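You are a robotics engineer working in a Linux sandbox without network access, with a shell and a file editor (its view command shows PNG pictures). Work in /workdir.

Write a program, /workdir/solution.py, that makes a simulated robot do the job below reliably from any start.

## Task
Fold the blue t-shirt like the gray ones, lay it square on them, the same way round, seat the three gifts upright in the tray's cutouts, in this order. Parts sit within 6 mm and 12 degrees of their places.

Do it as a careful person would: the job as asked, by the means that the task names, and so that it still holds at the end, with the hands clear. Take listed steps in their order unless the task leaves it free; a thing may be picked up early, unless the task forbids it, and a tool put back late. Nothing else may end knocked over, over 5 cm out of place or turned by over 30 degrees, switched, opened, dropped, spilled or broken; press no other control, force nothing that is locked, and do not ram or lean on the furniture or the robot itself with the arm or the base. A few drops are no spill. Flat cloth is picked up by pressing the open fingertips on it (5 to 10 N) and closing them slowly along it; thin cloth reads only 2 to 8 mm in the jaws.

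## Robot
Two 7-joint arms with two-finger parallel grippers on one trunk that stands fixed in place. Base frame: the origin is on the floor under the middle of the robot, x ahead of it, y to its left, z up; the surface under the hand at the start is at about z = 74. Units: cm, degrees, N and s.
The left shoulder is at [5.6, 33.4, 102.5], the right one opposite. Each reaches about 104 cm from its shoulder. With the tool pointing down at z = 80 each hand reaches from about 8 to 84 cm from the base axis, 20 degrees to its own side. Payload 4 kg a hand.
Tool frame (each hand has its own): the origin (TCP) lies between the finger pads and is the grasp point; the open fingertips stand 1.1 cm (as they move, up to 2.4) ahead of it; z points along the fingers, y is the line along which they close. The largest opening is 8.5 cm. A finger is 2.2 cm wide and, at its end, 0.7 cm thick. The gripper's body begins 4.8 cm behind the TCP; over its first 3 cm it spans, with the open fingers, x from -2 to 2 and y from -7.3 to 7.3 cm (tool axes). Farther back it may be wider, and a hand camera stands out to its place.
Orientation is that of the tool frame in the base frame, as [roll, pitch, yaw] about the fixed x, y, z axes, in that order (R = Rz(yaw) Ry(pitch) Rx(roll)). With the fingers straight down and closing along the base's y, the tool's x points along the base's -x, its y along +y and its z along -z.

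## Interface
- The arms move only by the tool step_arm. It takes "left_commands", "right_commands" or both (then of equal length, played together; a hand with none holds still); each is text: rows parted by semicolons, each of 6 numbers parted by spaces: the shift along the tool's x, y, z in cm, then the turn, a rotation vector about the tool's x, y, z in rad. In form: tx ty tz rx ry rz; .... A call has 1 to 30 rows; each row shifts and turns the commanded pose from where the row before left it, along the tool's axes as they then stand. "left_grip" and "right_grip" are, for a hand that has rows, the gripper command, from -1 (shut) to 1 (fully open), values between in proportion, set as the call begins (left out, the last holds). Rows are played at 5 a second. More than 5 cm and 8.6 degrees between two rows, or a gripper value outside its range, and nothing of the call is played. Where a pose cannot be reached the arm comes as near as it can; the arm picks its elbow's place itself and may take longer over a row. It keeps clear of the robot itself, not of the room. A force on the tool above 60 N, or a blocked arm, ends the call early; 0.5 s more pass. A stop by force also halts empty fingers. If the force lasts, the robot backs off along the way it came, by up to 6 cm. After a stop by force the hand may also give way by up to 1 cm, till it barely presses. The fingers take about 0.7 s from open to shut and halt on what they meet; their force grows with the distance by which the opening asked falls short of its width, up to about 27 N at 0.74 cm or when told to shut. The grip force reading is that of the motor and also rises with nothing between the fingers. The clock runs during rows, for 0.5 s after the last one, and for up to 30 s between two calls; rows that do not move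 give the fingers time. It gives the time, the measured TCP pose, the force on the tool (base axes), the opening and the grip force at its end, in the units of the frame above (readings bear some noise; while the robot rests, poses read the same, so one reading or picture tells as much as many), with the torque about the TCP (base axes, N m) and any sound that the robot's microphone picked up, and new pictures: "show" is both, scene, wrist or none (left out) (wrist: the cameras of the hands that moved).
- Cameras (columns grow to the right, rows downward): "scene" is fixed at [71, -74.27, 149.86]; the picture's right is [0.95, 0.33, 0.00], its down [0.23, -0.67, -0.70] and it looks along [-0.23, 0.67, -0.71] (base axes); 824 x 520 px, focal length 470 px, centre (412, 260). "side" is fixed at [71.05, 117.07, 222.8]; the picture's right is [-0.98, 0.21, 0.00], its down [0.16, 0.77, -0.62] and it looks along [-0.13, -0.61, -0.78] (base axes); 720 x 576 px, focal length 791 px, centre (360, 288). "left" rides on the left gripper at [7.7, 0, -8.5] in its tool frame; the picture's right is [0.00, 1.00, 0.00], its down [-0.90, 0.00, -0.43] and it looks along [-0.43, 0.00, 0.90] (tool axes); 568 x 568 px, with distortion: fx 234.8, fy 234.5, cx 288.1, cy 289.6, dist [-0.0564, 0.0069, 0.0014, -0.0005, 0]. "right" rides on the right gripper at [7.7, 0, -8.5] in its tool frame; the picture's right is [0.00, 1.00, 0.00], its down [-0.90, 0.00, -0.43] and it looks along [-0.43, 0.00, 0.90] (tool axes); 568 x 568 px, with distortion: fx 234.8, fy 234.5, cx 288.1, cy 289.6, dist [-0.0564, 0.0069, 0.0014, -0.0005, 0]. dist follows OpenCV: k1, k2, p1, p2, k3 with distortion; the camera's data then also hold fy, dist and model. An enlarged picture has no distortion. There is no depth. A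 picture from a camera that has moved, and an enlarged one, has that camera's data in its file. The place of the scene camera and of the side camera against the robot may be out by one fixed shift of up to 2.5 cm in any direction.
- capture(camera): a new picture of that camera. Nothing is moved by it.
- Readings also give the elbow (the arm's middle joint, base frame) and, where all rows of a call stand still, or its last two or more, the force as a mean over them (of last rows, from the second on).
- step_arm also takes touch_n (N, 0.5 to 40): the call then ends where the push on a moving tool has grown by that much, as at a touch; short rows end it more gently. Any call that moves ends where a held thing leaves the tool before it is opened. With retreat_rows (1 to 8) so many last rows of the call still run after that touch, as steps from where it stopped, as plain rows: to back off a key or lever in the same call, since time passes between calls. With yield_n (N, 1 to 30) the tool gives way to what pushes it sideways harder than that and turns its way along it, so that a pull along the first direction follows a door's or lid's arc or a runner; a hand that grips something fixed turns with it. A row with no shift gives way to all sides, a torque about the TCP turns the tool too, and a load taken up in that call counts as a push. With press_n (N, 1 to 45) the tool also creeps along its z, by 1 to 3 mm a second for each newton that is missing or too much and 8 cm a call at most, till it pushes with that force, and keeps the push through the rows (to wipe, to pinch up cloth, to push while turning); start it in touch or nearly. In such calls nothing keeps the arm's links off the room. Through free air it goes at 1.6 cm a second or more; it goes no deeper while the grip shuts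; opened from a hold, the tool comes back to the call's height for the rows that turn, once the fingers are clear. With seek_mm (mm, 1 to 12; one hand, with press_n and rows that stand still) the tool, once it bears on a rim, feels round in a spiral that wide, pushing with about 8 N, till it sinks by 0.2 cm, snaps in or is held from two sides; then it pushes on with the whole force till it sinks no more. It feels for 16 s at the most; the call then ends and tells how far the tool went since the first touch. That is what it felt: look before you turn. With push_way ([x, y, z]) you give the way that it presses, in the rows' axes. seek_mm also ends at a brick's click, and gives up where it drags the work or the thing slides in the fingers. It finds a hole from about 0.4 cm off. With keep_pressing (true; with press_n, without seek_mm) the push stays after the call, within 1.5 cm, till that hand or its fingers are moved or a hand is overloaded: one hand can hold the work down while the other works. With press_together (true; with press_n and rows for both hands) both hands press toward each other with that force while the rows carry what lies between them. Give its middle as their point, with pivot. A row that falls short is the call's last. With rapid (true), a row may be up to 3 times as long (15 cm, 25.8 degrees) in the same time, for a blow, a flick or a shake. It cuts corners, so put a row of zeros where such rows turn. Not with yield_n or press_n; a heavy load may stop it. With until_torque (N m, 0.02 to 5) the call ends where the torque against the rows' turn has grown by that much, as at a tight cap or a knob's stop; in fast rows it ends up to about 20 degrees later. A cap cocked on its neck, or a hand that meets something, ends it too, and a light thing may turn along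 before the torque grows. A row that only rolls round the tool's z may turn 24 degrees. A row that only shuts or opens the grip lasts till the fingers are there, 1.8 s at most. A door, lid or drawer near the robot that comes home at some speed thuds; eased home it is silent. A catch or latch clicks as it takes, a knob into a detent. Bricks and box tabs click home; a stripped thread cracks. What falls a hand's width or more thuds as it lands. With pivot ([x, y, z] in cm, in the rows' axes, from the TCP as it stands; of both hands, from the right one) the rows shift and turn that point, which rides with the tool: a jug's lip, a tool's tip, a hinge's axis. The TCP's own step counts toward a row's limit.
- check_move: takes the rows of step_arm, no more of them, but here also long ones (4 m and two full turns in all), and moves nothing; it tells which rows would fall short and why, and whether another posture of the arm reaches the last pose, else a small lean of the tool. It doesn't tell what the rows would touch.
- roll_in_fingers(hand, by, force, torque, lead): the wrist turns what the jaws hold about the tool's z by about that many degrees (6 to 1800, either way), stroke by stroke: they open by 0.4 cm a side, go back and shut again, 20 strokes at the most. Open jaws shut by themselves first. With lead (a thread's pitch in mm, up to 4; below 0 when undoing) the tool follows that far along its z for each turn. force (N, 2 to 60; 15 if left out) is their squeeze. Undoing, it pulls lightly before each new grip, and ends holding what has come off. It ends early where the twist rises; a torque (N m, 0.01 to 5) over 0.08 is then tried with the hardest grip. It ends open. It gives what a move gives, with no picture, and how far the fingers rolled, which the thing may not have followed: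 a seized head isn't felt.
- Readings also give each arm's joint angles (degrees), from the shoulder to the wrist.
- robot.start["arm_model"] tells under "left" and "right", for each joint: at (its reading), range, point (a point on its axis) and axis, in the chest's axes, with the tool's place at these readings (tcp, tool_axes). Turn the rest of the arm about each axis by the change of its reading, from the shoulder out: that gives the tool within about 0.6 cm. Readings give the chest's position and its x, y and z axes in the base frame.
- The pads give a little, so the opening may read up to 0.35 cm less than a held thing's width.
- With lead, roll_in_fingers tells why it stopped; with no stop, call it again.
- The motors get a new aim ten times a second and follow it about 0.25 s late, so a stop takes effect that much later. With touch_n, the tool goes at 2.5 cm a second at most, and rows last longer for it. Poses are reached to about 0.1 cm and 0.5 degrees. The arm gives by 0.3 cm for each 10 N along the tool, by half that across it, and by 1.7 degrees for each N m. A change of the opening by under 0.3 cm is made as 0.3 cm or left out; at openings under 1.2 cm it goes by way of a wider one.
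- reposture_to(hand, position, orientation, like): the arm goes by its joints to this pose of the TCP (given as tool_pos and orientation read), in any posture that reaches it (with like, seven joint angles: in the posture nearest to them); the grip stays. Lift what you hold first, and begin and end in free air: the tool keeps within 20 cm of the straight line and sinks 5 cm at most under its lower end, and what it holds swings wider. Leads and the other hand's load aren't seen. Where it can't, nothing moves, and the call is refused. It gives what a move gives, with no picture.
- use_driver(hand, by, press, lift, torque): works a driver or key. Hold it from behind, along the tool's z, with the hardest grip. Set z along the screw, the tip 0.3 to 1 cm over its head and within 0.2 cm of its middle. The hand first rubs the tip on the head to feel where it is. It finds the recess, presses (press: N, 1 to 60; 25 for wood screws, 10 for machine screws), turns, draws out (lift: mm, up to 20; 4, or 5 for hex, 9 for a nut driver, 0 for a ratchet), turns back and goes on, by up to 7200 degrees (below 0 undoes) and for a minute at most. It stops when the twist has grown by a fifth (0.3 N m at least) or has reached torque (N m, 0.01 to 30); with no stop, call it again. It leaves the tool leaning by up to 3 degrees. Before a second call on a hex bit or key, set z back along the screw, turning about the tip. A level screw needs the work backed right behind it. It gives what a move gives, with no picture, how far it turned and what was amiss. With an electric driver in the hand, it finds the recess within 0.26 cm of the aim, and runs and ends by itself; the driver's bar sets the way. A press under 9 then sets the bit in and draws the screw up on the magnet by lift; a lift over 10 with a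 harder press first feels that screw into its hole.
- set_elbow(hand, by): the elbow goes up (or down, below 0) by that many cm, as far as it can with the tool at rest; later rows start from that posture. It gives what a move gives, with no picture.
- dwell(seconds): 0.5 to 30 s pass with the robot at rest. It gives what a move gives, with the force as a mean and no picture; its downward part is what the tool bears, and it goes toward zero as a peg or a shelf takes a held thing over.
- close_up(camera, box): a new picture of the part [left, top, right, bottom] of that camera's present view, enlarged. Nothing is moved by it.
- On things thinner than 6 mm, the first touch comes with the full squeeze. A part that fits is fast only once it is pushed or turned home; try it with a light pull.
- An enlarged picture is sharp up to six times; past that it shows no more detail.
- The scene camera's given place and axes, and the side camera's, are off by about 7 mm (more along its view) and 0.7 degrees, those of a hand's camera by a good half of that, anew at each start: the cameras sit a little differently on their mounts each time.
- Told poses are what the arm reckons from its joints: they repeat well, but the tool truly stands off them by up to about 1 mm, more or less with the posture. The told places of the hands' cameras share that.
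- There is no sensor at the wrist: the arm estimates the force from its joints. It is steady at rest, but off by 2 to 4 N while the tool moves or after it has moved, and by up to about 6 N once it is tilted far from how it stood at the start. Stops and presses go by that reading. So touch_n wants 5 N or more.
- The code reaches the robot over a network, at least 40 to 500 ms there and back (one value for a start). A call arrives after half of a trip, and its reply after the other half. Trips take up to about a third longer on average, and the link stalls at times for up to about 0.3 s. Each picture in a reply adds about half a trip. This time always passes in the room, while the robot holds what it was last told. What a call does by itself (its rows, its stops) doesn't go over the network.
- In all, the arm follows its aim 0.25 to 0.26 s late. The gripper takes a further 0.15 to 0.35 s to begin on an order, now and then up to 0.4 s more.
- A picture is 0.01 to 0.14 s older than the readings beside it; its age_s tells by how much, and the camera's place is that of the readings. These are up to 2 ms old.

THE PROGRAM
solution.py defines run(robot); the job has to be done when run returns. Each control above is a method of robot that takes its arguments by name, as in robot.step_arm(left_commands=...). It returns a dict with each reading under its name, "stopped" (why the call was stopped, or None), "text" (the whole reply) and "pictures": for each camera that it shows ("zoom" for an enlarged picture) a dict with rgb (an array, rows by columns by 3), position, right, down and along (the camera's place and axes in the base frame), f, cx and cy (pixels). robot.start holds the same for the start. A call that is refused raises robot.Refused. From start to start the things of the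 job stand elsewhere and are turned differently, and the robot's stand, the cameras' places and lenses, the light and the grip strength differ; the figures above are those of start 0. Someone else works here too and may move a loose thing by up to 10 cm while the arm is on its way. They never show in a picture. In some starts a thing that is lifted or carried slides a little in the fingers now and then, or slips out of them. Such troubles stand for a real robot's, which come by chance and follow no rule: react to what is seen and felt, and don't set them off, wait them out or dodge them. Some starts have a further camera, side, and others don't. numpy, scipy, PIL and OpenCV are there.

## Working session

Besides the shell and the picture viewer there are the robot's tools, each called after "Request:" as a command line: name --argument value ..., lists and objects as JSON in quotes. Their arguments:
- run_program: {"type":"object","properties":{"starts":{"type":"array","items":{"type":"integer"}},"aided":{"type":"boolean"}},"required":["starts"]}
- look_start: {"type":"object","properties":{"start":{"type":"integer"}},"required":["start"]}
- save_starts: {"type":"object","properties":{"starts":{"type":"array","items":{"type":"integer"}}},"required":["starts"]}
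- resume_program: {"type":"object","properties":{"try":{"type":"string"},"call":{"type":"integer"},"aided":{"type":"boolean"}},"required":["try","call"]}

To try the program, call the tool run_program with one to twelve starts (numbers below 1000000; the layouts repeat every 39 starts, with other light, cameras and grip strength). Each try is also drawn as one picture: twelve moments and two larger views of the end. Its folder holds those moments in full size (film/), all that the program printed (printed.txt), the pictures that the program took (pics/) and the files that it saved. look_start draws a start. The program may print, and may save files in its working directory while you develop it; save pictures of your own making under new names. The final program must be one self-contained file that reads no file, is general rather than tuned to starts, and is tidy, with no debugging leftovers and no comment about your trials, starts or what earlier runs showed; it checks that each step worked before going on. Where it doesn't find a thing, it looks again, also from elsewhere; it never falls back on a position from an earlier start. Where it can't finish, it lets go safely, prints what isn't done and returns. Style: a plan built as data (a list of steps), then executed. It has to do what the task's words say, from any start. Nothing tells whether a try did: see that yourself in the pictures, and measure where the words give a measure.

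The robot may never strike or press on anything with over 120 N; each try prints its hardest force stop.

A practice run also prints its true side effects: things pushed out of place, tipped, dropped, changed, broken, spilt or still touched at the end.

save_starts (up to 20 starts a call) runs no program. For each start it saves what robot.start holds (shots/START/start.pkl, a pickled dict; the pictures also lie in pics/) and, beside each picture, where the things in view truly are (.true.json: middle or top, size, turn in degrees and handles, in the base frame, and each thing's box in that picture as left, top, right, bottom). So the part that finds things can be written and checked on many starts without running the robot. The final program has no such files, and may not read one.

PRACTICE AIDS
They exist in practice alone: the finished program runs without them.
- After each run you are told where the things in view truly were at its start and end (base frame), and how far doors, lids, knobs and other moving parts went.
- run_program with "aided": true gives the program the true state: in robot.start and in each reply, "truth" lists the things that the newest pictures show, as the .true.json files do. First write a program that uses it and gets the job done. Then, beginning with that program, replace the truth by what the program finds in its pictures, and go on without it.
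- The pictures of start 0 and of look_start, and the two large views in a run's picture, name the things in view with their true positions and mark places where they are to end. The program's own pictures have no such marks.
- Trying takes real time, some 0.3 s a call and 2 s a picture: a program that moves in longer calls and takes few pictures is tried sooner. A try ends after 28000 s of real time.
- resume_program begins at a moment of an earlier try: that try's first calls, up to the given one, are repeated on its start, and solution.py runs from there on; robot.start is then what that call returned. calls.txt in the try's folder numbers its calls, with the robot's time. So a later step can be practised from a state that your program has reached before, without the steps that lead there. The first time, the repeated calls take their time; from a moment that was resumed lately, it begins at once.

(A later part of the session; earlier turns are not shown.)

```bash
cd /workdir; python3 -c "
import numpy, scipy, cv2, PIL; print(numpy.__version__, scipy.__version__, cv2.__version__, PIL.__version__)
import pkgutil; print([m.name for m in pkgutil.iter_modules() if 'site-packages' in str(m.module_finder)])
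"
python3 - <<'E'
import json,pickle,glob
for s in range(40):
    d=pickle.load(open(f'shots/{s}/start.pkl','rb'))
    T={}
    for f in glob.glob(f'shots/{s}/pics/*.true.json'):
        for t in json.load(open(f))['things']:
            T.setdefault((t['name'],tuple(t['centre'])),t)
    print('==',s,list(d['pictures']),d['left_tool_pos'],d['right_tool_pos'],d['chest position'], d['pictures']['scene']['position'],d['pictures']['scene']['f'],d['pictures']['left']['f'])
    for k,t in T.items():
        print('   ',t['name'],t['centre'],t.get('size'),t.get('yaw'),t.get('lies_open',''),t.get('top_z',''))
E
```

```text
2.3.5 1.16.1 4.12.0 12.3.0
['OpenGL', 'PIL', 'absl', 'etils', 'fsspec', 'glfw', 'importlib_resources', 'mujoco', 'numpy', 'scipy', 'typing_extensions', 'zipp']
== 0 ['scene', 'right', 'left', 'side'] [45.28, 30.11, 105.9] [44.92, -9.65, 104.3] [-0.01, -0.01, 102.49] [ 71.   -74.27 149.86] 469.8 234.8
    blue t-shirt [52.3, 5.9, 77.2] None None 0.21 85.1
    gift tray [63.9, -24.9, 74.9] [24.0, 35.0, 1.8] 174.0  
    soap tin [59.6, 48.1, 76.5] [5.2, 5.2, 2.6] -96.0  
    coin purse [60.2, 31.4, 76.3] [4.6, 6.6, 2.2] -107.0  
    suede brush [59.9, 41.1, 76.5] [3.0, 7.0, 2.7] 105.0  
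    gift board [55.4, 39.7, 74.6] [19.0, 19.0, 1.2] -89.0  
    folded gray t-shirt [64.4, -19.5, 77.5] [18.9, 22.9, 2.1] 175.0  
    folded gray t-shirt [63.9, -20.1, 75.4] [18.9, 22.9, 2.1] 174.0  
== 1 ['scene', 'right', 'left', 'side'] [42.87, 16.61, 106.89] [41.89, -18.98, 108.63] [0.01, 0.02, 102.49] [ 85.94 -84.86 148.51] 486.8 234.8
    blue t-shirt [51.7, -0.9, 77.2] None None 0.2 85.1
    gift tray [53.5, -43.0, 74.9] [24.0, 35.0, 1.8] -105.0  
    soap tin [58.0, 31.9, 76.5] [5.2, 5.2, 2.6] -171.0  
    coin purse [56.0, 22.4, 75.8] [4.6, 6.6, 2.2] -3.0  
    suede brush [52.2, 47.4, 75.5] [3.0, 7.0, 2.7] 76.0  
    folded gray t-shirt [48.3, -41.8, 77.5] [18.9, 22.9, 2.1] -104.0  
    gift board [59.3, 33.8, 74.6] [19.0, 19.0, 1.2] -93.0  
    folded gray t-shirt [48.7, -42.3, 75.4] [18.9, 22.9, 2.1] -105.0  
== 2 ['scene', 'right', 'left', 'side'] [53.06, 39.84, 100.9] [43.62, -14.33, 106.42] [0.01, -0.01, 102.5] [ 83.9  107.82 169.07] 714.3 234.8
    blue t-shirt [47.3, 5.9, 77.2] None None 0.21 85.1
    gift tray [50.8, -37.2, 74.9] [24.0, 35.0, 1.8] -99.0  
    soap tin [49.8, 49.9, 76.5] [5.2, 5.2, 2.6] -179.0  
    coin purse [50.2, 37.3, 76.3] [4.6, 6.6, 2.2] 109.0  
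    suede brush [58.6, 35.4, 76.5] [3.0, 7.0, 2.7] -18.0  
    gift board [52.8, 41.0, 74.6] [19.0, 19.0, 1.2] -83.0  
    folded gray t-shirt [45.5, -36.5, 77.5] [18.9, 22.9, 2.1] -98.0  
    folded gray t-shirt [46.0, -37.3, 75.4] [18.9, 22.9, 2.1] -99.0  
== 3 ['scene', 'right', 'left', 'side'] [47.79, 40.61, 102.29] [37.4, -4.1, 107.95] [-0.0, -0.01, 102.47] [ 58.15 -76.74 144.3 ] 494.5 234.8
    blue t-shirt [47.3, 10.9, 77.2] None None 0.21 85.1
    gift tray [44.2, -26.7, 74.9] [24.0, 35.0, 1.8] -107.0  
    soap tin [63.6, 42.4, 76.0] [5.2, 5.2, 2.6] 109.0  
    coin purse [53.9, 34.9, 75.8] [4.6, 6.6, 2.2] 91.0  
    suede brush [43.9, 49.5, 76.5] [3.0, 7.0, 2.7] 24.0  
    gift board [52.0, 45.9, 74.6] [19.0, 19.0, 1.2] -88.0  
    folded gray t-shirt [39.1, -25.2, 77.5] [18.9, 22.9, 2.1] -107.0  
    folded gray t-shirt [39.5, -25.5, 75.4] [18.9, 22.9, 2.1] -108.0  
== 4 ['scene', 'right', 'left', 'side'] [45.73, 47.27, 108.22] [37.58, 2.38, 100.62] [0.01, 0.01, 102.47] [ 69.54 -46.11 166.1 ] 435.1 234.8
    blue t-shirt [52.3, 15.9, 77.2] None None 0.21 85.1
    gift tray [55.2, -16.8, 74.9] [24.0, 35.0, 1.8] -81.0  
    soap tin [54.2, 60.0, 76.5] [5.2, 5.2, 2.6] 111.0  
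    coin purse [59.2, 47.0, 76.3] [4.6, 6.6, 2.2] 119.0  
    suede brush [49.9, 41.4, 76.5] [3.0, 7.0, 2.7] -33.0  
    folded gray t-shirt [49.9, -17.7, 77.5] [18.9, 22.9, 2.1] -81.0  
    folded gray t-shirt [50.6, -17.1, 75.4] [18.9, 22.9, 2.1] -81.0  
    gift board [55.0, 51.8, 74.6] [19.0, 19.0, 1.2] -74.0  
== 5 ['scene', 'right', 'left', 'side'] [46.07, 42.53, 102.14] [44.75, -10.73, 104.79] [-0.02, -0.01, 102.47] [ 56.9  -64.52 161.52] 479.4 234.8
    blue t-shirt [47.3, 10.9, 77.2] None None 0.21 85.1
    gift tray [50.4, -24.1, 74.9] [24.0, 35.0, 1.8] -112.0  
    soap tin [43.4, 34.3, 76.2] [5.2, 5.2, 2.6] 85.0  
    coin purse [54.8, 35.7, 76.3] [4.6, 6.6, 2.2] -6.0  
    suede brush [43.9, 49.9, 76.5] [3.0, 7.0, 2.7] 96.0  
    gift board [52.3, 43.7, 74.6] [19.0, 19.0, 1.2] -98.0  
    folded gray t-shirt [45.4, -22.2, 77.5] [18.9, 22.9, 2.1] -111.0  
    folded gray t-shirt [45.8, -22.3, 75.4] [18.9, 22.9, 2.1] -112.0  
== 6 ['scene', 'right', 'left', 'side'] [50.68, 39.15, 105.8] [45.51, -6.59, 105.88] [-0.01, -0.01, 102.48] [  0.96  74.24 140.08] 714.3 234.8
    blue t-shirt [52.3, 5.9, 77.2] None None 0.21 85.1
    gift tray [55.2, -27.7, 74.9] [24.0, 35.0, 1.8] -72.0  
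    soap tin [50.4, 42.3, 76.5] [5.2, 5.2, 2.6] 124.0  
    coin purse [66.7, 41.0, 76.3] [4.6, 6.6, 2.2] -38.0  
    suede brush [66.3, 49.3, 76.4] [3.0, 7.0, 2.7] 86.0  
    gift board [58.2, 38.9, 74.6] [19.0, 19.0, 1.2] -77.0  
    folded gray t-shirt [50.1, -29.4, 77.5] [18.9, 22.9, 2.1] -72.0  
    folded gray t-shirt [50.7, -29.1, 75.4] [18.9, 22.9, 2.1] -73.0  
== 7 ['scene', 'right', 'left', 'side'] [45.02, 9.51, 109.6] [48.63, -24.31, 105.42] [0.0, -0.01, 102.48] [ 63.48  78.64 145.05] 435.9 234.8
    blue t-shirt [63.1, -58.4, 77.2] None None 0.21 85.1
    gift tray [54.6, -31.4, 74.9] [24.0, 35.0, 1.8] -92.0  
    soap tin [46.8, 38.9, 76.0] [5.2, 5.2, 2.6] -152.0  
    coin purse [56.3, 30.3, 76.3] [4.6, 6.6, 2.2] 61.0  
    suede brush [69.1, 44.0, 76.1] [3.0, 7.0, 2.7] -142.0  
    folded gray t-shirt [49.2, -31.3, 77.5] [18.9, 22.9, 2.1] -92.0  
    folded gray t-shirt [49.8, -31.5, 75.4] [18.9, 22.9, 2.1] -92.0  
== 8 ['scene', 'right', 'left', 'side'] [47.24, 41.27, 102.46] [37.57, -2.48, 105.06] [-0.02, -0.0, 102.48] [ 38.66 -74.26 198.12] 714.3 234.8
    blue t-shirt [47.3, 15.9, 77.2] None None 0.21 85.1
    gift tray [61.2, -18.3, 74.9] [24.0, 35.0, 1.8] -16.0  
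    soap tin [63.7, 42.6, 76.1] [5.2, 5.2, 2.6] -31.0  
    coin purse [49.7, 56.1, 76.3] [4.6, 6.6, 2.2] 75.0  
    suede brush [61.0, 57.8, 76.5] [3.0, 7.0, 2.7] 74.0  
    gift board [53.0, 49.5, 74.6] [19.0, 19.0, 1.2] -90.0  
    folded gray t-shirt [59.8, -23.5, 77.5] [18.9, 22.9, 2.1] -16.0  
    folded gray t-shirt [60.2, -23.0, 75.4] [18.9, 22.9, 2.1] -16.0  
== 9 ['scene', 'right', 'left', 'side'] [52.26, 15.06, 102.73] [51.7, -35.52, 102.22] [0.0, -0.0, 102.49] [ 64.47  77.62 142.74] 507.4 234.8
    blue t-shirt [57.6, -53.4, 77.2] None None 0.21 85.1
    gift tray [48.3, -24.3, 74.9] [24.0, 35.0, 1.8] -99.0  
    soap tin [58.8, 33.9, 76.0] [5.2, 5.2, 2.6] 157.0  
    coin purse [46.5, 35.0, 76.0] [4.6, 6.6, 2.2] 58.0  
    suede brush [42.3, 46.1, 76.2] [3.0, 7.0, 2.7] 89.0  
    folded gray t-shirt [43.0, -23.5, 77.5] [18.9, 22.9, 2.1] -99.0  
    folded gray t-shirt [43.5, -24.3, 75.4] [18.9, 22.9, 2.1] -100.0  
    gift board [53.4, 45.6, 74.6] [19.0, 19.0, 1.2] -91.0  
== 10 ['scene', 'right', 'left', 'side'] [49.66, 22.14, 104.57] [49.54, -22.31, 101.12] [-0.0, 0.01, 102.48] [ 67.26  68.13 163.71] 406.2 234.8
    blue t-shirt [58.1, -53.6, 77.2] None None 0.21 85.1
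    gift tray [46.5, -24.8, 74.9] [24.0, 35.0, 1.8] -79.0  
    soap tin [41.2, 48.1, 76.0] [5.2, 5.2, 2.6] 129.0  
    coin purse [59.2, 35.7, 75.9] [4.6, 6.6, 2.2] -44.0  
    suede brush [65.5, 49.0, 75.5] [3.0, 7.0, 2.7] 177.0  
    folded gray t-shirt [41.2, -25.9, 77.5] [18.9, 22.9, 2.1] -79.0  
    folded gray t-shirt [41.9, -25.2, 75.4] [18.9, 22.9, 2.1] -79.0  
    gift board [52.9, 46.6, 74.6] [19.0, 19.0, 1.2] -84.0  
== 11 ['scene', 'right', 'left', 'side'] [54.1, 5.01, 108.6] [48.84, -42.47, 109.39] [-0.02, 0.01, 102.47] [ 65.31 -89.63 148.76] 483.6 234.8
    blue t-shirt [57.5, -63.2, 77.2] None None 0.21 85.1
    gift tray [45.6, -34.3, 74.9] [24.0, 35.0, 1.8] -90.0  
    soap tin [49.7, 36.3, 76.5] [5.2, 5.2, 2.6] 162.0  
    coin purse [42.8, 27.2, 76.3] [4.6, 6.6, 2.2] 92.0  
    suede brush [44.1, 44.4, 76.5] [3.0, 7.0, 2.7] -84.0  
    folded gray t-shirt [40.3, -34.4, 77.5] [18.9, 22.9, 2.1] -89.0  
    folded gray t-shirt [40.9, -34.4, 75.4] [18.9, 22.9, 2.1] -90.0  
== 12 ['scene', 'right', 'left', 'side'] [47.08, 39.51, 106.99] [37.41, -4.07, 104.65] [0.01, 0.01, 102.48] [ 91.59  99.8  181.98] 670.0 234.8
    blue t-shirt [52.3, 20.9, 77.2] None None 0.21 85.1
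    gift tray [52.3, -18.6, 74.9] [24.0, 35.0, 1.8] -113.0  
    soap tin [67.3, 46.8, 76.2] [5.2, 5.2, 2.6] -65.0  
    coin purse [48.8, 52.2, 76.1] [4.6, 6.6, 2.2] -61.0  
    suede brush [64.6, 55.8, 76.5] [3.0, 7.0, 2.7] -100.0  
    folded gray t-shirt [47.4, -16.6, 77.5] [18.9, 22.9, 2.1] -112.0  
    folded gray t-shirt [47.7, -16.6, 75.4] [18.9, 22.9, 2.1] -113.0  
    gift board [60.3, 58.5, 74.6] [19.0, 19.0, 1.2] -99.0  
== 13 ['scene', 'right', 'left', 'side'] [46.9, 27.46, 106.53] [43.3, -15.52, 107.31] [0.0, -0.01, 102.47] [ 66.79 -79.75 150.66] 469.8 234.8
    blue t-shirt [52.3, 5.9, 77.2] None None 0.21 85.1
    gift tray [53.4, -35.6, 74.9] [24.0, 35.0, 1.8] -99.0  
    soap tin [56.0, 38.5, 76.5] [5.2, 5.2, 2.6] -113.0  
    coin purse [63.4, 31.4, 76.3] [4.6, 6.6, 2.2] 119.0  
    suede brush [50.7, 48.4, 76.3] [3.0, 7.0, 2.7] 172.0  
    folded gray t-shirt [48.1, -34.9, 77.5] [18.9, 22.9, 2.1] -98.0  
    gift board [60.9, 40.1, 74.6] [19.0, 19.0, 1.2] -75.0  
    folded gray t-shirt [48.6, -35.6, 75.4] [18.9, 22.9, 2.1] -99.0  
== 14 ['scene', 'right', 'left', 'side'] [44.97, 42.97, 109.25] [37.46, -3.29, 109.87] [-0.0, 0.0, 102.48] [ 66.58 -66.8  148.63] 475.1 234.8
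    blue t-shirt [46.7, 9.1, 77.2] None None 0.2 85.1
    gift tray [51.6, -23.4, 74.9] [24.0, 35.0, 1.8] -93.0  
    soap tin [46.2, 35.5, 76.5] [5.2, 5.2, 2.6] 144.0  
    coin purse [50.6, 52.1, 76.3] [4.6, 6.6, 2.2] -169.0  
    suede brush [62.1, 42.1, 76.5] [3.0, 7.0, 2.7] 156.0  
    gift board [54.5, 43.7, 74.6] [19.0, 19.0, 1.2] -91.0  
    folded gray t-shirt [46.3, -23.2, 77.5] [18.9, 22.9, 2.1] -93.0  
    folded gray t-shirt [46.8, -23.5, 75.4] [18.9, 22.9, 2.1] -93.0  
== 15 ['scene', 'right', 'left', 'side'] [44.71, 30.91, 108.63] [43.22, -15.73, 110.59] [0.02, 0.0, 102.47] [ 86.85  88.25 154.29] 436.2 234.8
    blue t-shirt [69.2, -43.5, 77.2] None None 0.2 85.1
    gift tray [61.7, -15.7, 74.9] [24.0, 35.0, 1.8] -97.0  
    soap tin [58.6, 55.5, 76.5] [5.2, 5.2, 2.6] -108.0  
    coin purse [61.0, 45.4, 75.8] [4.6, 6.6, 2.2] -85.0  
    suede brush [69.1, 65.0, 76.5] [3.0, 7.0, 2.7] 171.0  
    folded gray t-shirt [56.4, -15.0, 77.5] [18.9, 22.9, 2.1] -97.0  
    folded gray t-shirt [56.9, -15.7, 75.4] [18.9, 22.9, 2.1] -98.0  
== 16 ['scene', 'right', 'left', 'side'] [43.9, 13.67, 109.52] [47.16, -27.03, 101.23] [0.01, -0.01, 102.51] [ 76.4  -77.84 159.03] 446.9 234.8
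    blue t-shirt [57.3, -63.5, 77.2] None None 0.2 85.1
    gift tray [49.4, -33.7, 74.9] [24.0, 35.0, 1.8] -78.0  
    soap tin [43.4, 44.1, 76.2] [5.2, 5.2, 2.6] 41.0  
    coin purse [63.2, 25.9, 76.1] [4.6, 6.6, 2.2] -111.0  
    suede brush [57.9, 43.4, 76.5] [3.0, 7.0, 2.7] 175.0  
    folded gray t-shirt [44.1, -34.8, 77.5] [18.9, 22.9, 2.1] -78.0  
    folded gray t-shirt [44.8, -34.1, 75.4] [18.9, 22.9, 2.1] -79.0  
    gift board [52.4, 34.1, 74.6] [19.0, 19.0, 1.2] -87.0  
== 17 ['scene', 'right', 'left', 'side'] [50.41, 30.45, 106.38] [45.53, -6.66, 100.87] [-0.01, -0.01, 102.48] [ 68.22  72.82 166.54] 477.6 234.8
    blue t-shirt [56.7, 9.1, 77.2] None None 0.2 85.1
    gift tray [57.4, -26.9, 74.9] [24.0, 35.0, 1.8] -67.0  
    soap tin [54.5, 44.9, 76.0] [5.2, 5.2, 2.6] 159.0  
    coin purse [68.2, 38.1, 76.3] [4.6, 6.6, 2.2] -137.0  
    suede brush [67.6, 54.6, 76.5] [3.0, 7.0, 2.7] 93.0  
    folded gray t-shirt [52.5, -29.1, 77.5] [18.9, 22.9, 2.1] -67.0  
    folded gray t-shirt [53.0, -29.1, 75.4] [18.9, 22.9, 2.1] -68.0  
    gift board [66.0, 45.0, 74.6] [19.0, 19.0, 1.2] -81.0  
== 18 ['scene', 'right', 'left', 'side'] [45.0, 39.61, 104.2] [37.53, -3.14, 102.34] [0.0, 0.02, 102.48] [ 66.51  67.29 167.13] 535.8 234.8
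    blue t-shirt [52.3, 15.9, 77.2] None None 0.21 85.1
    gift tray [51.1, -18.0, 74.9] [24.0, 35.0, 1.8] -102.0  
    soap tin [50.2, 52.0, 76.5] [5.2, 5.2, 2.6] 24.0  
    coin purse [59.8, 46.0, 76.3] [4.6, 6.6, 2.2] -83.0  
    suede brush [45.0, 42.9, 75.5] [3.0, 7.0, 2.7] -10.0  
    folded gray t-shirt [45.8, -17.0, 77.5] [18.9, 22.9, 2.1] -102.0  
    folded gray t-shirt [46.3, -17.7, 75.4] [18.9, 22.9, 2.1] -102.0  
    gift board [58.1, 48.0, 74.6] [19.0, 19.0, 1.2] -93.0  
== 19 ['scene', 'right', 'left', 'side'] [45.66, 29.55, 106.3] [53.1, -11.42, 101.35] [0.0, 0.02, 102.47] [ -5.44  26.14 165.55] 696.0 234.8
    blue t-shirt [47.3, 10.9, 77.2] None None 0.21 85.1
    gift tray [44.0, -26.4, 74.9] [24.0, 35.0, 1.8] -100.0  
    soap tin [45.5, 37.5, 76.5] [5.2, 5.2, 2.6] 20.0  
    coin purse [52.5, 38.3, 76.3] [4.6, 6.6, 2.2] -159.0  
    suede brush [62.8, 34.9, 76.5] [3.0, 7.0, 2.7] -102.0  
    folded gray t-shirt [38.7, -25.5, 77.5] [18.9, 22.9, 2.1] -100.0  
    folded gray t-shirt [39.2, -26.3, 75.4] [18.9, 22.9, 2.1] -101.0  
    gift board [52.5, 37.8, 74.6] [19.0, 19.0, 1.2] -76.0  
== 20 ['scene', 'right', 'left', 'side'] [42.94, 33.37, 110.54] [37.47, -2.9, 111.15] [-0.01, 0.01, 102.47] [ 74.56 -76.83 141.33] 474.1 234.8
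    blue t-shirt [56.7, 9.1, 77.2] None None 0.2 85.1
    gift tray [55.5, -28.3, 74.9] [24.0, 35.0, 1.8] -82.0  
    soap tin [65.2, 50.3, 76.5] [5.2, 5.2, 2.6] 166.0  
    coin purse [54.7, 54.4, 76.1] [4.6, 6.6, 2.2] 32.0  
    suede brush [71.0, 38.5, 76.5] [3.0, 7.0, 2.7] 39.0  
    gift board [63.6, 44.0, 74.6] [19.0, 19.0, 1.2] -100.0  
    folded gray t-shirt [50.2, -29.2, 77.5] [18.9, 22.9, 2.1] -81.0  
== 21 ['scene', 'right', 'left', 'side'] [51.98, 15.75, 103.46] [46.49, -28.21, 108.33] [0.01, 0.01, 102.47] [ 85.55  56.45 159.27] 523.9 234.8
    blue t-shirt [62.9, -58.2, 77.2] None None 0.21 85.1
    gift tray [51.2, -32.1, 74.9] [24.0, 35.0, 1.8] -92.0  
    soap tin [49.5, 41.0, 76.5] [5.2, 5.2, 2.6] -36.0  
    coin purse [66.4, 28.6, 75.8] [4.6, 6.6, 2.2] -10.0  
    suede brush [62.0, 42.5, 76.5] [3.0, 7.0, 2.7] -45.0  
    folded gray t-shirt [45.8, -32.0, 77.5] [18.9, 22.9, 2.1] -91.0  
    folded gray t-shirt [46.4, -32.1, 75.4] [18.9, 22.9, 2.1] -92.0  
    gift board [59.8, 39.1, 74.6] [19.0, 19.0, 1.2] -69.0  
== 22 ['scene', 'right', 'left', 'side'] [49.25, 38.72, 104.65] [37.36, -5.0, 108.12] [-0.01, -0.01, 102.49] [ 59.05 -71.26 148.84] 525.5 234.8
    blue t-shirt [56.7, 9.1, 77.2] None None 0.2 85.1
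    gift tray [61.3, -20.9, 74.9] [24.0, 35.0, 1.8] -109.0  
    soap tin [60.5, 44.9, 76.5] [5.2, 5.2, 2.6] 94.0  
    coin purse [72.4, 38.6, 76.3] [4.6, 6.6, 2.2] -125.0  
    suede brush [49.9, 51.0, 75.5] [3.0, 7.0, 2.7] 173.0  
    gift board [63.0, 44.5, 74.6] [19.0, 19.0, 1.2] -90.0  
    folded gray t-shirt [56.2, -19.3, 77.5] [18.9, 22.9, 2.1] -108.0  
    folded gray t-shirt [56.6, -19.5, 75.4] [18.9, 22.9, 2.1] -109.0  
== 23 ['scene', 'right', 'left', 'side'] [41.93, 46.6, 109.48] [37.42, -3.77, 104.47] [0.0, -0.02, 102.48] [ -1.2   75.28 148.38] 680.0 234.8
    blue t-shirt [57.3, 21.0, 77.2] None None 0.21 85.1
    gift tray [61.0, -13.9, 74.9] [24.0, 35.0, 1.8] -68.0  
    soap tin [60.7, 63.7, 76.5] [5.2, 5.2, 2.6] -117.0  
    coin purse [64.4, 43.4, 75.8] [4.6, 6.6, 2.2] 26.0  
    suede brush [68.9, 58.1, 76.5] [3.0, 7.0, 2.7] 96.0  
    folded gray t-shirt [56.0, -15.9, 77.5] [18.9, 22.9, 2.1] -68.0  
    folded gray t-shirt [56.6, -15.9, 75.4] [18.9, 22.9, 2.1] -69.0  
    gift board [63.7, 56.1, 74.6] [19.0, 19.0, 1.2] -76.0  
== 24 ['scene', 'right', 'left', 'side'] [51.22, 36.15, 101.44] [45.12, -8.94, 107.9] [-0.01, 0.01, 102.48] [ 16.68  75.28 152.97] 642.1 234.8
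    blue t-shirt [52.3, 5.9, 77.2] None None 0.21 85.1
    gift tray [55.9, -38.8, 74.9] [24.0, 35.0, 1.8] -89.0  
    soap tin [52.5, 48.5, 76.5] [5.2, 5.2, 2.6] 167.0  
    coin purse [49.8, 40.7, 76.3] [4.6, 6.6, 2.2] 4.0  
    suede brush [60.9, 41.8, 76.5] [3.0, 7.0, 2.7] -77.0  
    gift board [58.6, 39.7, 74.6] [19.0, 19.0, 1.2] -91.0  
    folded gray t-shirt [50.5, -38.9, 77.5] [18.9, 22.9, 2.1] -89.0  
    folded gray t-shirt [51.2, -38.9, 75.4] [18.9, 22.9, 2.1] -90.0  
== 25 ['scene', 'right', 'left', 'side'] [53.89, 6.86, 107.11] [45.09, -30.44, 104.92] [-0.01, 0.01, 102.47] [ 19.67 100.32 168.06] 714.3 234.8
    blue t-shirt [59.1, -63.7, 77.2] None None 0.21 85.1
    gift tray [48.5, -31.2, 74.9] [24.0, 35.0, 1.8] -86.0  
    soap tin [47.8, 28.2, 76.5] [5.2, 5.2, 2.6] -16.0  
    coin purse [59.6, 26.0, 76.3] [4.6, 6.6, 2.2] -138.0  
    suede brush [60.0, 40.9, 76.5] [3.0, 7.0, 2.7] 163.0  
    folded gray t-shirt [43.1, -31.7, 77.5] [18.9, 22.9, 2.1] -86.0  
    folded gray t-shirt [43.9, -31.4, 75.4] [18.9, 22.9, 2.1] -87.0  
    gift board [53.0, 34.5, 74.6] [19.0, 19.0, 1.2] -90.0  
== 26 ['scene', 'right', 'left', 'side'] [46.57, 28.0, 101.59] [44.61, -11.08, 104.29] [-0.0, -0.0, 102.47] [ 75.47  70.26 170.49] 445.7 234.8
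    blue t-shirt [57.3, 10.9, 77.2] None None 0.21 85.1
    gift tray [60.8, -29.5, 74.9] [24.0, 35.0, 1.8] -83.0  
    soap tin [72.1, 55.1, 76.0] [5.2, 5.2, 2.6] -140.0  
    coin purse [53.8, 40.8, 75.9] [4.6, 6.6, 2.2] -15.0  
    suede brush [64.0, 41.8, 76.5] [3.0, 7.0, 2.7] -143.0  
    folded gray t-shirt [55.5, -30.2, 77.5] [18.9, 22.9, 2.1] -83.0  
    folded gray t-shirt [56.3, -29.6, 75.4] [18.9, 22.9, 2.1] -83.0  
    gift board [67.0, 45.0, 74.6] [19.0, 19.0, 1.2] -112.0  
== 27 ['scene', 'right', 'left', 'side'] [47.9, 25.67, 104.17] [43.95, -13.51, 106.35] [0.01, -0.01, 102.49] [ -5.    39.37 172.98] 551.3 234.8
    blue t-shirt [57.4, -48.4, 77.2] None None 0.2 85.1
    gift tray [51.6, -17.8, 74.9] [24.0, 35.0, 1.8] -80.0  
    soap tin [51.8, 58.4, 76.0] [5.2, 5.2, 2.6] -79.0  
    coin purse [51.8, 48.1, 76.3] [4.6, 6.6, 2.2] -80.0  
    suede brush [61.4, 57.7, 76.4] [3.0, 7.0, 2.7] 18.0  
    folded gray t-shirt [46.4, -18.8, 77.5] [18.9, 22.9, 2.1] -80.0  
    folded gray t-shirt [47.1, -18.1, 75.4] [18.9, 22.9, 2.1] -80.0  
    gift board [52.6, 47.2, 74.6] [19.0, 19.0, 1.2] -89.0  
== 28 ['scene', 'right', 'left', 'side'] [50.95, 47.31, 103.59] [37.59, -0.51, 107.12] [0.0, 0.0, 102.47] [ 72.47  72.21 172.45] 477.2 234.8
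    blue t-shirt [51.7, 19.1, 77.2] None None 0.2 85.1
    gift tray [54.0, -18.0, 74.9] [24.0, 35.0, 1.8] -93.0  
    soap tin [47.3, 55.5, 76.0] [5.2, 5.2, 2.6] 162.0  
    coin purse [51.4, 47.1, 76.3] [4.6, 6.6, 2.2] 8.0  
    suede brush [53.3, 65.0, 75.5] [3.0, 7.0, 2.7] 97.0  
    gift board [58.8, 52.6, 74.6] [19.0, 19.0, 1.2] -90.0  
    folded gray t-shirt [48.7, -17.8, 77.5] [18.9, 22.9, 2.1] -93.0  
    folded gray t-shirt [49.2, -18.1, 75.4] [18.9, 22.9, 2.1] -93.0  
== 29 ['scene', 'right', 'left', 'side'] [47.1, 35.69, 100.77] [37.56, -1.68, 107.97] [0.01, -0.0, 102.48] [ 69.87  81.43 149.74] 526.2 234.8
    blue t-shirt [47.3, 10.9, 77.2] None None 0.21 85.1
    gift tray [46.3, -29.8, 74.9] [24.0, 35.0, 1.8] -107.0  
    soap tin [44.4, 42.4, 76.5] [5.2, 5.2, 2.6] 74.0  
    coin purse [60.0, 39.0, 76.3] [4.6, 6.6, 2.2] -21.0  
    suede brush [50.9, 50.8, 76.5] [3.0, 7.0, 2.7] 66.0  
    gift board [52.9, 44.7, 74.6] [19.0, 19.0, 1.2] -91.0  
    folded gray t-shirt [41.2, -28.3, 77.5] [18.9, 22.9, 2.1] -107.0  
    folded gray t-shirt [41.6, -28.7, 75.4] [18.9, 22.9, 2.1] -107.0  
== 30 ['scene', 'right', 'left', 'side'] [45.43, 29.93, 109.42] [45.19, -8.49, 107.31] [0.02, 0.01, 102.48] [ 62.65  60.24 170.02] 426.5 234.8
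    blue t-shirt [46.7, 4.1, 77.2] None None 0.2 85.1
    gift tray [45.9, -30.7, 74.9] [24.0, 35.0, 1.8] -88.0  
    soap tin [52.4, 47.7, 76.5] [5.2, 5.2, 2.6] 172.0  
    coin purse [65.0, 49.0, 75.8] [4.6, 6.6, 2.2] 4.0  
    suede brush [45.4, 30.4, 75.3] [3.0, 7.0, 2.7] 32.0  
    folded gray t-shirt [40.5, -31.0, 77.5] [18.9, 22.9, 2.1] -88.0  
    gift board [58.5, 38.0, 74.6] [19.0, 19.0, 1.2] -106.0  
    folded gray t-shirt [41.3, -30.8, 75.4] [18.9, 22.9, 2.1] -88.0  
== 31 ['scene', 'right', 'left', 'side'] [45.95, 42.78, 110.18] [37.67, -0.44, 106.49] [-0.01, -0.02, 102.47] [ 47.15 -75.19 146.82] 502.7 234.8
    blue t-shirt [51.7, 14.1, 77.2] None None 0.2 85.1
    gift tray [51.0, -27.0, 74.9] [24.0, 35.0, 1.8] -98.0  
    soap tin [46.6, 48.8, 76.0] [5.2, 5.2, 2.6] 176.0  
    coin purse [57.3, 56.7, 76.3] [4.6, 6.6, 2.2] 127.0  
    suede brush [64.9, 56.9, 76.5] [3.0, 7.0, 2.7] 13.0  
    gift board [58.0, 49.5, 74.6] [19.0, 19.0, 1.2] -90.0  
    folded gray t-shirt [45.7, -26.3, 77.5] [18.9, 22.9, 2.1] -98.0  
    folded gray t-shirt [46.2, -27.0, 75.4] [18.9, 22.9, 2.1] -99.0  
== 32 ['scene', 'right', 'left', 'side'] [51.26, 18.02, 100.76] [47.35, -26.63, 103.25] [0.01, 0.01, 102.46] [ 79.49  81.89 142.99] 510.3 234.8
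    blue t-shirt [52.3, -53.5, 77.2] None None 0.2 85.1
    gift tray [47.0, -25.5, 74.9] [24.0, 35.0, 1.8] -98.0  
    soap tin [63.0, 37.5, 76.0] [5.2, 5.2, 2.6] -65.0  
    coin purse [43.2, 38.0, 76.3] [4.6, 6.6, 2.2] 141.0  
    suede brush [45.9, 53.9, 76.2] [3.0, 7.0, 2.7] 179.0  
    folded gray t-shirt [41.7, -24.9, 77.5] [18.9, 22.9, 2.1] -97.0  
    folded gray t-shirt [42.2, -25.6, 75.4] [18.9, 22.9, 2.1] -98.0  
    gift board [51.9, 43.0, 74.6] [19.0, 19.0, 1.2] -91.0  
== 33 ['scene', 'right', 'left', 'side'] [49.79, 38.1, 102.38] [37.57, -1.29, 109.77] [-0.01, -0.01, 102.49] [ 83.63  76.3  153.14] 475.6 234.8
    blue t-shirt [47.3, 10.9, 77.2] None None 0.21 85.1
    gift tray [46.2, -29.2, 74.9] [24.0, 35.0, 1.8] -84.0  
    soap tin [62.8, 55.1, 76.2] [5.2, 5.2, 2.6] 8.0  
    coin purse [63.8, 42.5, 75.8] [4.6, 6.6, 2.2] 172.0  
    suede brush [43.2, 42.1, 76.5] [3.0, 7.0, 2.7] 47.0  
    gift board [52.3, 45.3, 74.6] [19.0, 19.0, 1.2] -90.0  
    folded gray t-shirt [40.9, -29.8, 77.5] [18.9, 22.9, 2.1] -84.0  
    folded gray t-shirt [41.6, -29.3, 75.4] [18.9, 22.9, 2.1] -85.0  
== 34 ['scene', 'right', 'left', 'side'] [50.92, 18.98, 105.14] [49.04, -23.53, 103.49] [0.01, -0.01, 102.47] [ 48.47  72.18 163.65] 418.6 234.8
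    blue t-shirt [63.3, -53.4, 77.2] None None 0.2 85.1
    gift tray [61.2, -21.5, 74.9] [24.0, 35.0, 1.8] -102.0  
    soap tin [72.0, 52.8, 76.5] [5.2, 5.2, 2.6] -167.0  
    coin purse [70.4, 37.2, 76.3] [4.6, 6.6, 2.2] -114.0  
    suede brush [60.9, 42.6, 76.5] [3.0, 7.0, 2.7] -71.0  
    folded gray t-shirt [55.9, -20.4, 77.5] [18.9, 22.9, 2.1] -102.0  
    folded gray t-shirt [56.4, -21.1, 75.4] [18.9, 22.9, 2.1] -102.0  
    gift board [63.0, 44.5, 74.6] [19.0, 19.0, 1.2] -90.0  
== 35 ['scene', 'right', 'left', 'side'] [52.52, 14.1, 102.14] [49.2, -23.02, 101.6] [0.01, 0.01, 102.48] [ 80.62 -75.25 146.79] 522.6 234.8
    blue t-shirt [54.3, -53.9, 77.2] None None 0.21 85.1
    gift tray [47.8, -24.3, 74.9] [24.0, 35.0, 1.8] -92.0  
    soap tin [55.7, 48.2, 76.5] [5.2, 5.2, 2.6] -109.0  
    coin purse [52.0, 36.1, 76.3] [4.6, 6.6, 2.2] -40.0  
    suede brush [63.3, 38.7, 76.5] [3.0, 7.0, 2.7] -40.0  
    folded gray t-shirt [42.5, -24.2, 77.5] [18.9, 22.9, 2.1] -92.0  
    folded gray t-shirt [43.0, -24.4, 75.4] [18.9, 22.9, 2.1] -92.0  
    gift board [56.0, 43.4, 74.6] [19.0, 19.0, 1.2] -105.0  
== 36 ['scene', 'right', 'left', 'side'] [45.47, 29.73, 109.08] [44.35, -12.1, 108.47] [-0.01, 0.02, 102.48] [ 57.97 -81.18 149.33] 485.3 234.8
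    blue t-shirt [52.3, 5.9, 77.2] None None 0.21 85.1
    gift tray [52.5, -33.9, 74.9] [24.0, 35.0, 1.8] -100.0  
    soap tin [48.8, 37.7, 76.5] [5.2, 5.2, 2.6] -165.0  
    coin purse [65.9, 30.9, 76.3] [4.6, 6.6, 2.2] 38.0  
    suede brush [66.8, 50.3, 76.3] [3.0, 7.0, 2.7] 151.0  
    folded gray t-shirt [47.3, -33.0, 77.5] [18.9, 22.9, 2.1] -100.0  
    gift board [57.6, 39.4, 74.6] [19.0, 19.0, 1.2] -89.0  
    folded gray t-shirt [47.7, -33.7, 75.4] [18.9, 22.9, 2.1] -101.0  
== 37 ['scene', 'right', 'left', 'side'] [46.16, 28.7, 105.08] [44.39, -12.11, 109.4] [0.01, 0.01, 102.48] [ 81.24  82.84 142.28] 563.2 234.8
    blue t-shirt [46.7, 9.1, 77.2] None None 0.2 85.1
    gift tray [46.9, -32.3, 74.9] [24.0, 35.0, 1.8] -109.0  
    soap tin [43.5, 39.3, 76.5] [5.2, 5.2, 2.6] -64.0  
    coin purse [51.1, 50.1, 76.3] [4.6, 6.6, 2.2] -33.0  
    suede brush [63.4, 37.9, 76.1] [3.0, 7.0, 2.7] 21.0  
    gift board [52.7, 42.6, 74.6] [19.0, 19.0, 1.2] -91.0  
    folded gray t-shirt [41.8, -30.6, 77.5] [18.9, 22.9, 2.1] -109.0  
    folded gray t-shirt [42.2, -30.8, 75.4] [18.9, 22.9, 2.1] -110.0  
== 38 ['scene', 'right', 'left', 'side'] [49.06, 33.39, 110.72] [43.35, -15.33, 106.71] [-0.01, -0.0, 102.47] [ 51.41 -85.14 142.4 ] 551.2 234.8
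    blue t-shirt [57.3, 5.9, 77.2] None None 0.21 85.1
    gift tray [60.8, -30.2, 74.9] [24.0, 35.0, 1.8] -112.0  
    soap tin [57.9, 34.1, 76.5] [5.2, 5.2, 2.6] -61.0  
    coin purse [70.7, 45.9, 76.3] [4.6, 6.6, 2.2] -88.0  
    suede brush [71.7, 30.7, 76.5] [3.0, 7.0, 2.7] 171.0  
    folded gray t-shirt [55.8, -28.2, 77.5] [18.9, 22.9, 2.1] -112.0  
    folded gray t-shirt [56.1, -28.3, 75.4] [18.9, 22.9, 2.1] -112.0  
    gift board [62.1, 38.4, 74.6] [19.0, 19.0, 1.2] -87.0  
== 39 ['scene', 'right', 'left', 'side'] [47.4, 26.59, 100.81] [52.71, -13.17, 103.18] [0.0, -0.01, 102.48] [ 73.99  67.4  164.82] 518.1 234.8
    blue t-shirt [52.3, 5.9, 77.2] None None 0.21 85.1
    gift tray [63.9, -24.9, 74.9] [24.0, 35.0, 1.8] 174.0  
    soap tin [59.6, 48.1, 76.5] [5.2, 5.2, 2.6] -96.0  
    coin purse [60.2, 31.4, 76.3] [4.6, 6.6, 2.2] -107.0  
    suede brush [59.9, 41.1, 76.5] [3.0, 7.0, 2.7] 105.0  
    folded gray t-shirt [64.4, -19.5, 77.5] [18.9, 22.9, 2.1] 175.0  
    gift board [55.4, 39.7, 74.6] [19.0, 19.0, 1.2] -89.0  
    folded gray t-shirt [63.9, -20.1, 75.4] [18.9, 22.9, 2.1] 174.0  
```

```bash
cd /workdir; mkdir -p v; cat > mont.py <<'E'
import sys,cv2,numpy as np
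def mont(ims,cols,w=None,labels=None):
    if w: ims=[cv2.resize(i,(w,int(i.shape[0]*w/i.shape[1])),interpolation=cv2.INTER_AREA) for i in ims]
    H=max(i.shape[0] for i in ims);W=max(i.shape[1] for i in ims)
    rows=(len(ims)+cols-1)//cols
    o=np.zeros((rows*H,cols*W,3),np.uint8)
    for k,i in enumerate(ims):
        if i.ndim==2: i=cv2.cvtColor(i,cv2.COLOR_GRAY2BGR)
        r,c=divmod(k,cols); o[r*H:r*H+i.shape[0],c*W:c*W+i.shape[1]]=i
        if labels is not None:
            cv2.putText(o,str(labels[k]),(c*W+4,r*H+16),0,0.5,(0,0,0),3);cv2.putText(o,str(labels[k]),(c*W+4,r*H+16),0,0.5,(0,255,255),1)
    return o
if __name__=='__main__':
    out,cols,w=sys.argv[1],int(sys.argv[2]),int(sys.argv[3])
    fs=sys.argv[4:]
    cv2.imwrite(out,mont([cv2.imread(f) for f in fs],cols,w,[f.replace('/pics','').replace('.png','')[-22:] for f in fs]))
E
python3 mont.py v/a.png 4 480 $(for s in 0 1 2 3 4 5 6 7 8 9 10 11 12 13 14 15; do echo shots/$s/pics/000_scene.png; done)
python3 mont.py v/b.png 4 480 $(for s in 0 1 2 3 4 5 6 7 8 9 10 11; do echo shots/$s/pics/000_side.png; done)
python3 -c "import mujoco; print(mujoco.__version__)"; lscpu | head -20
```

```text
3.10.0bash: lscpu: command not found
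```

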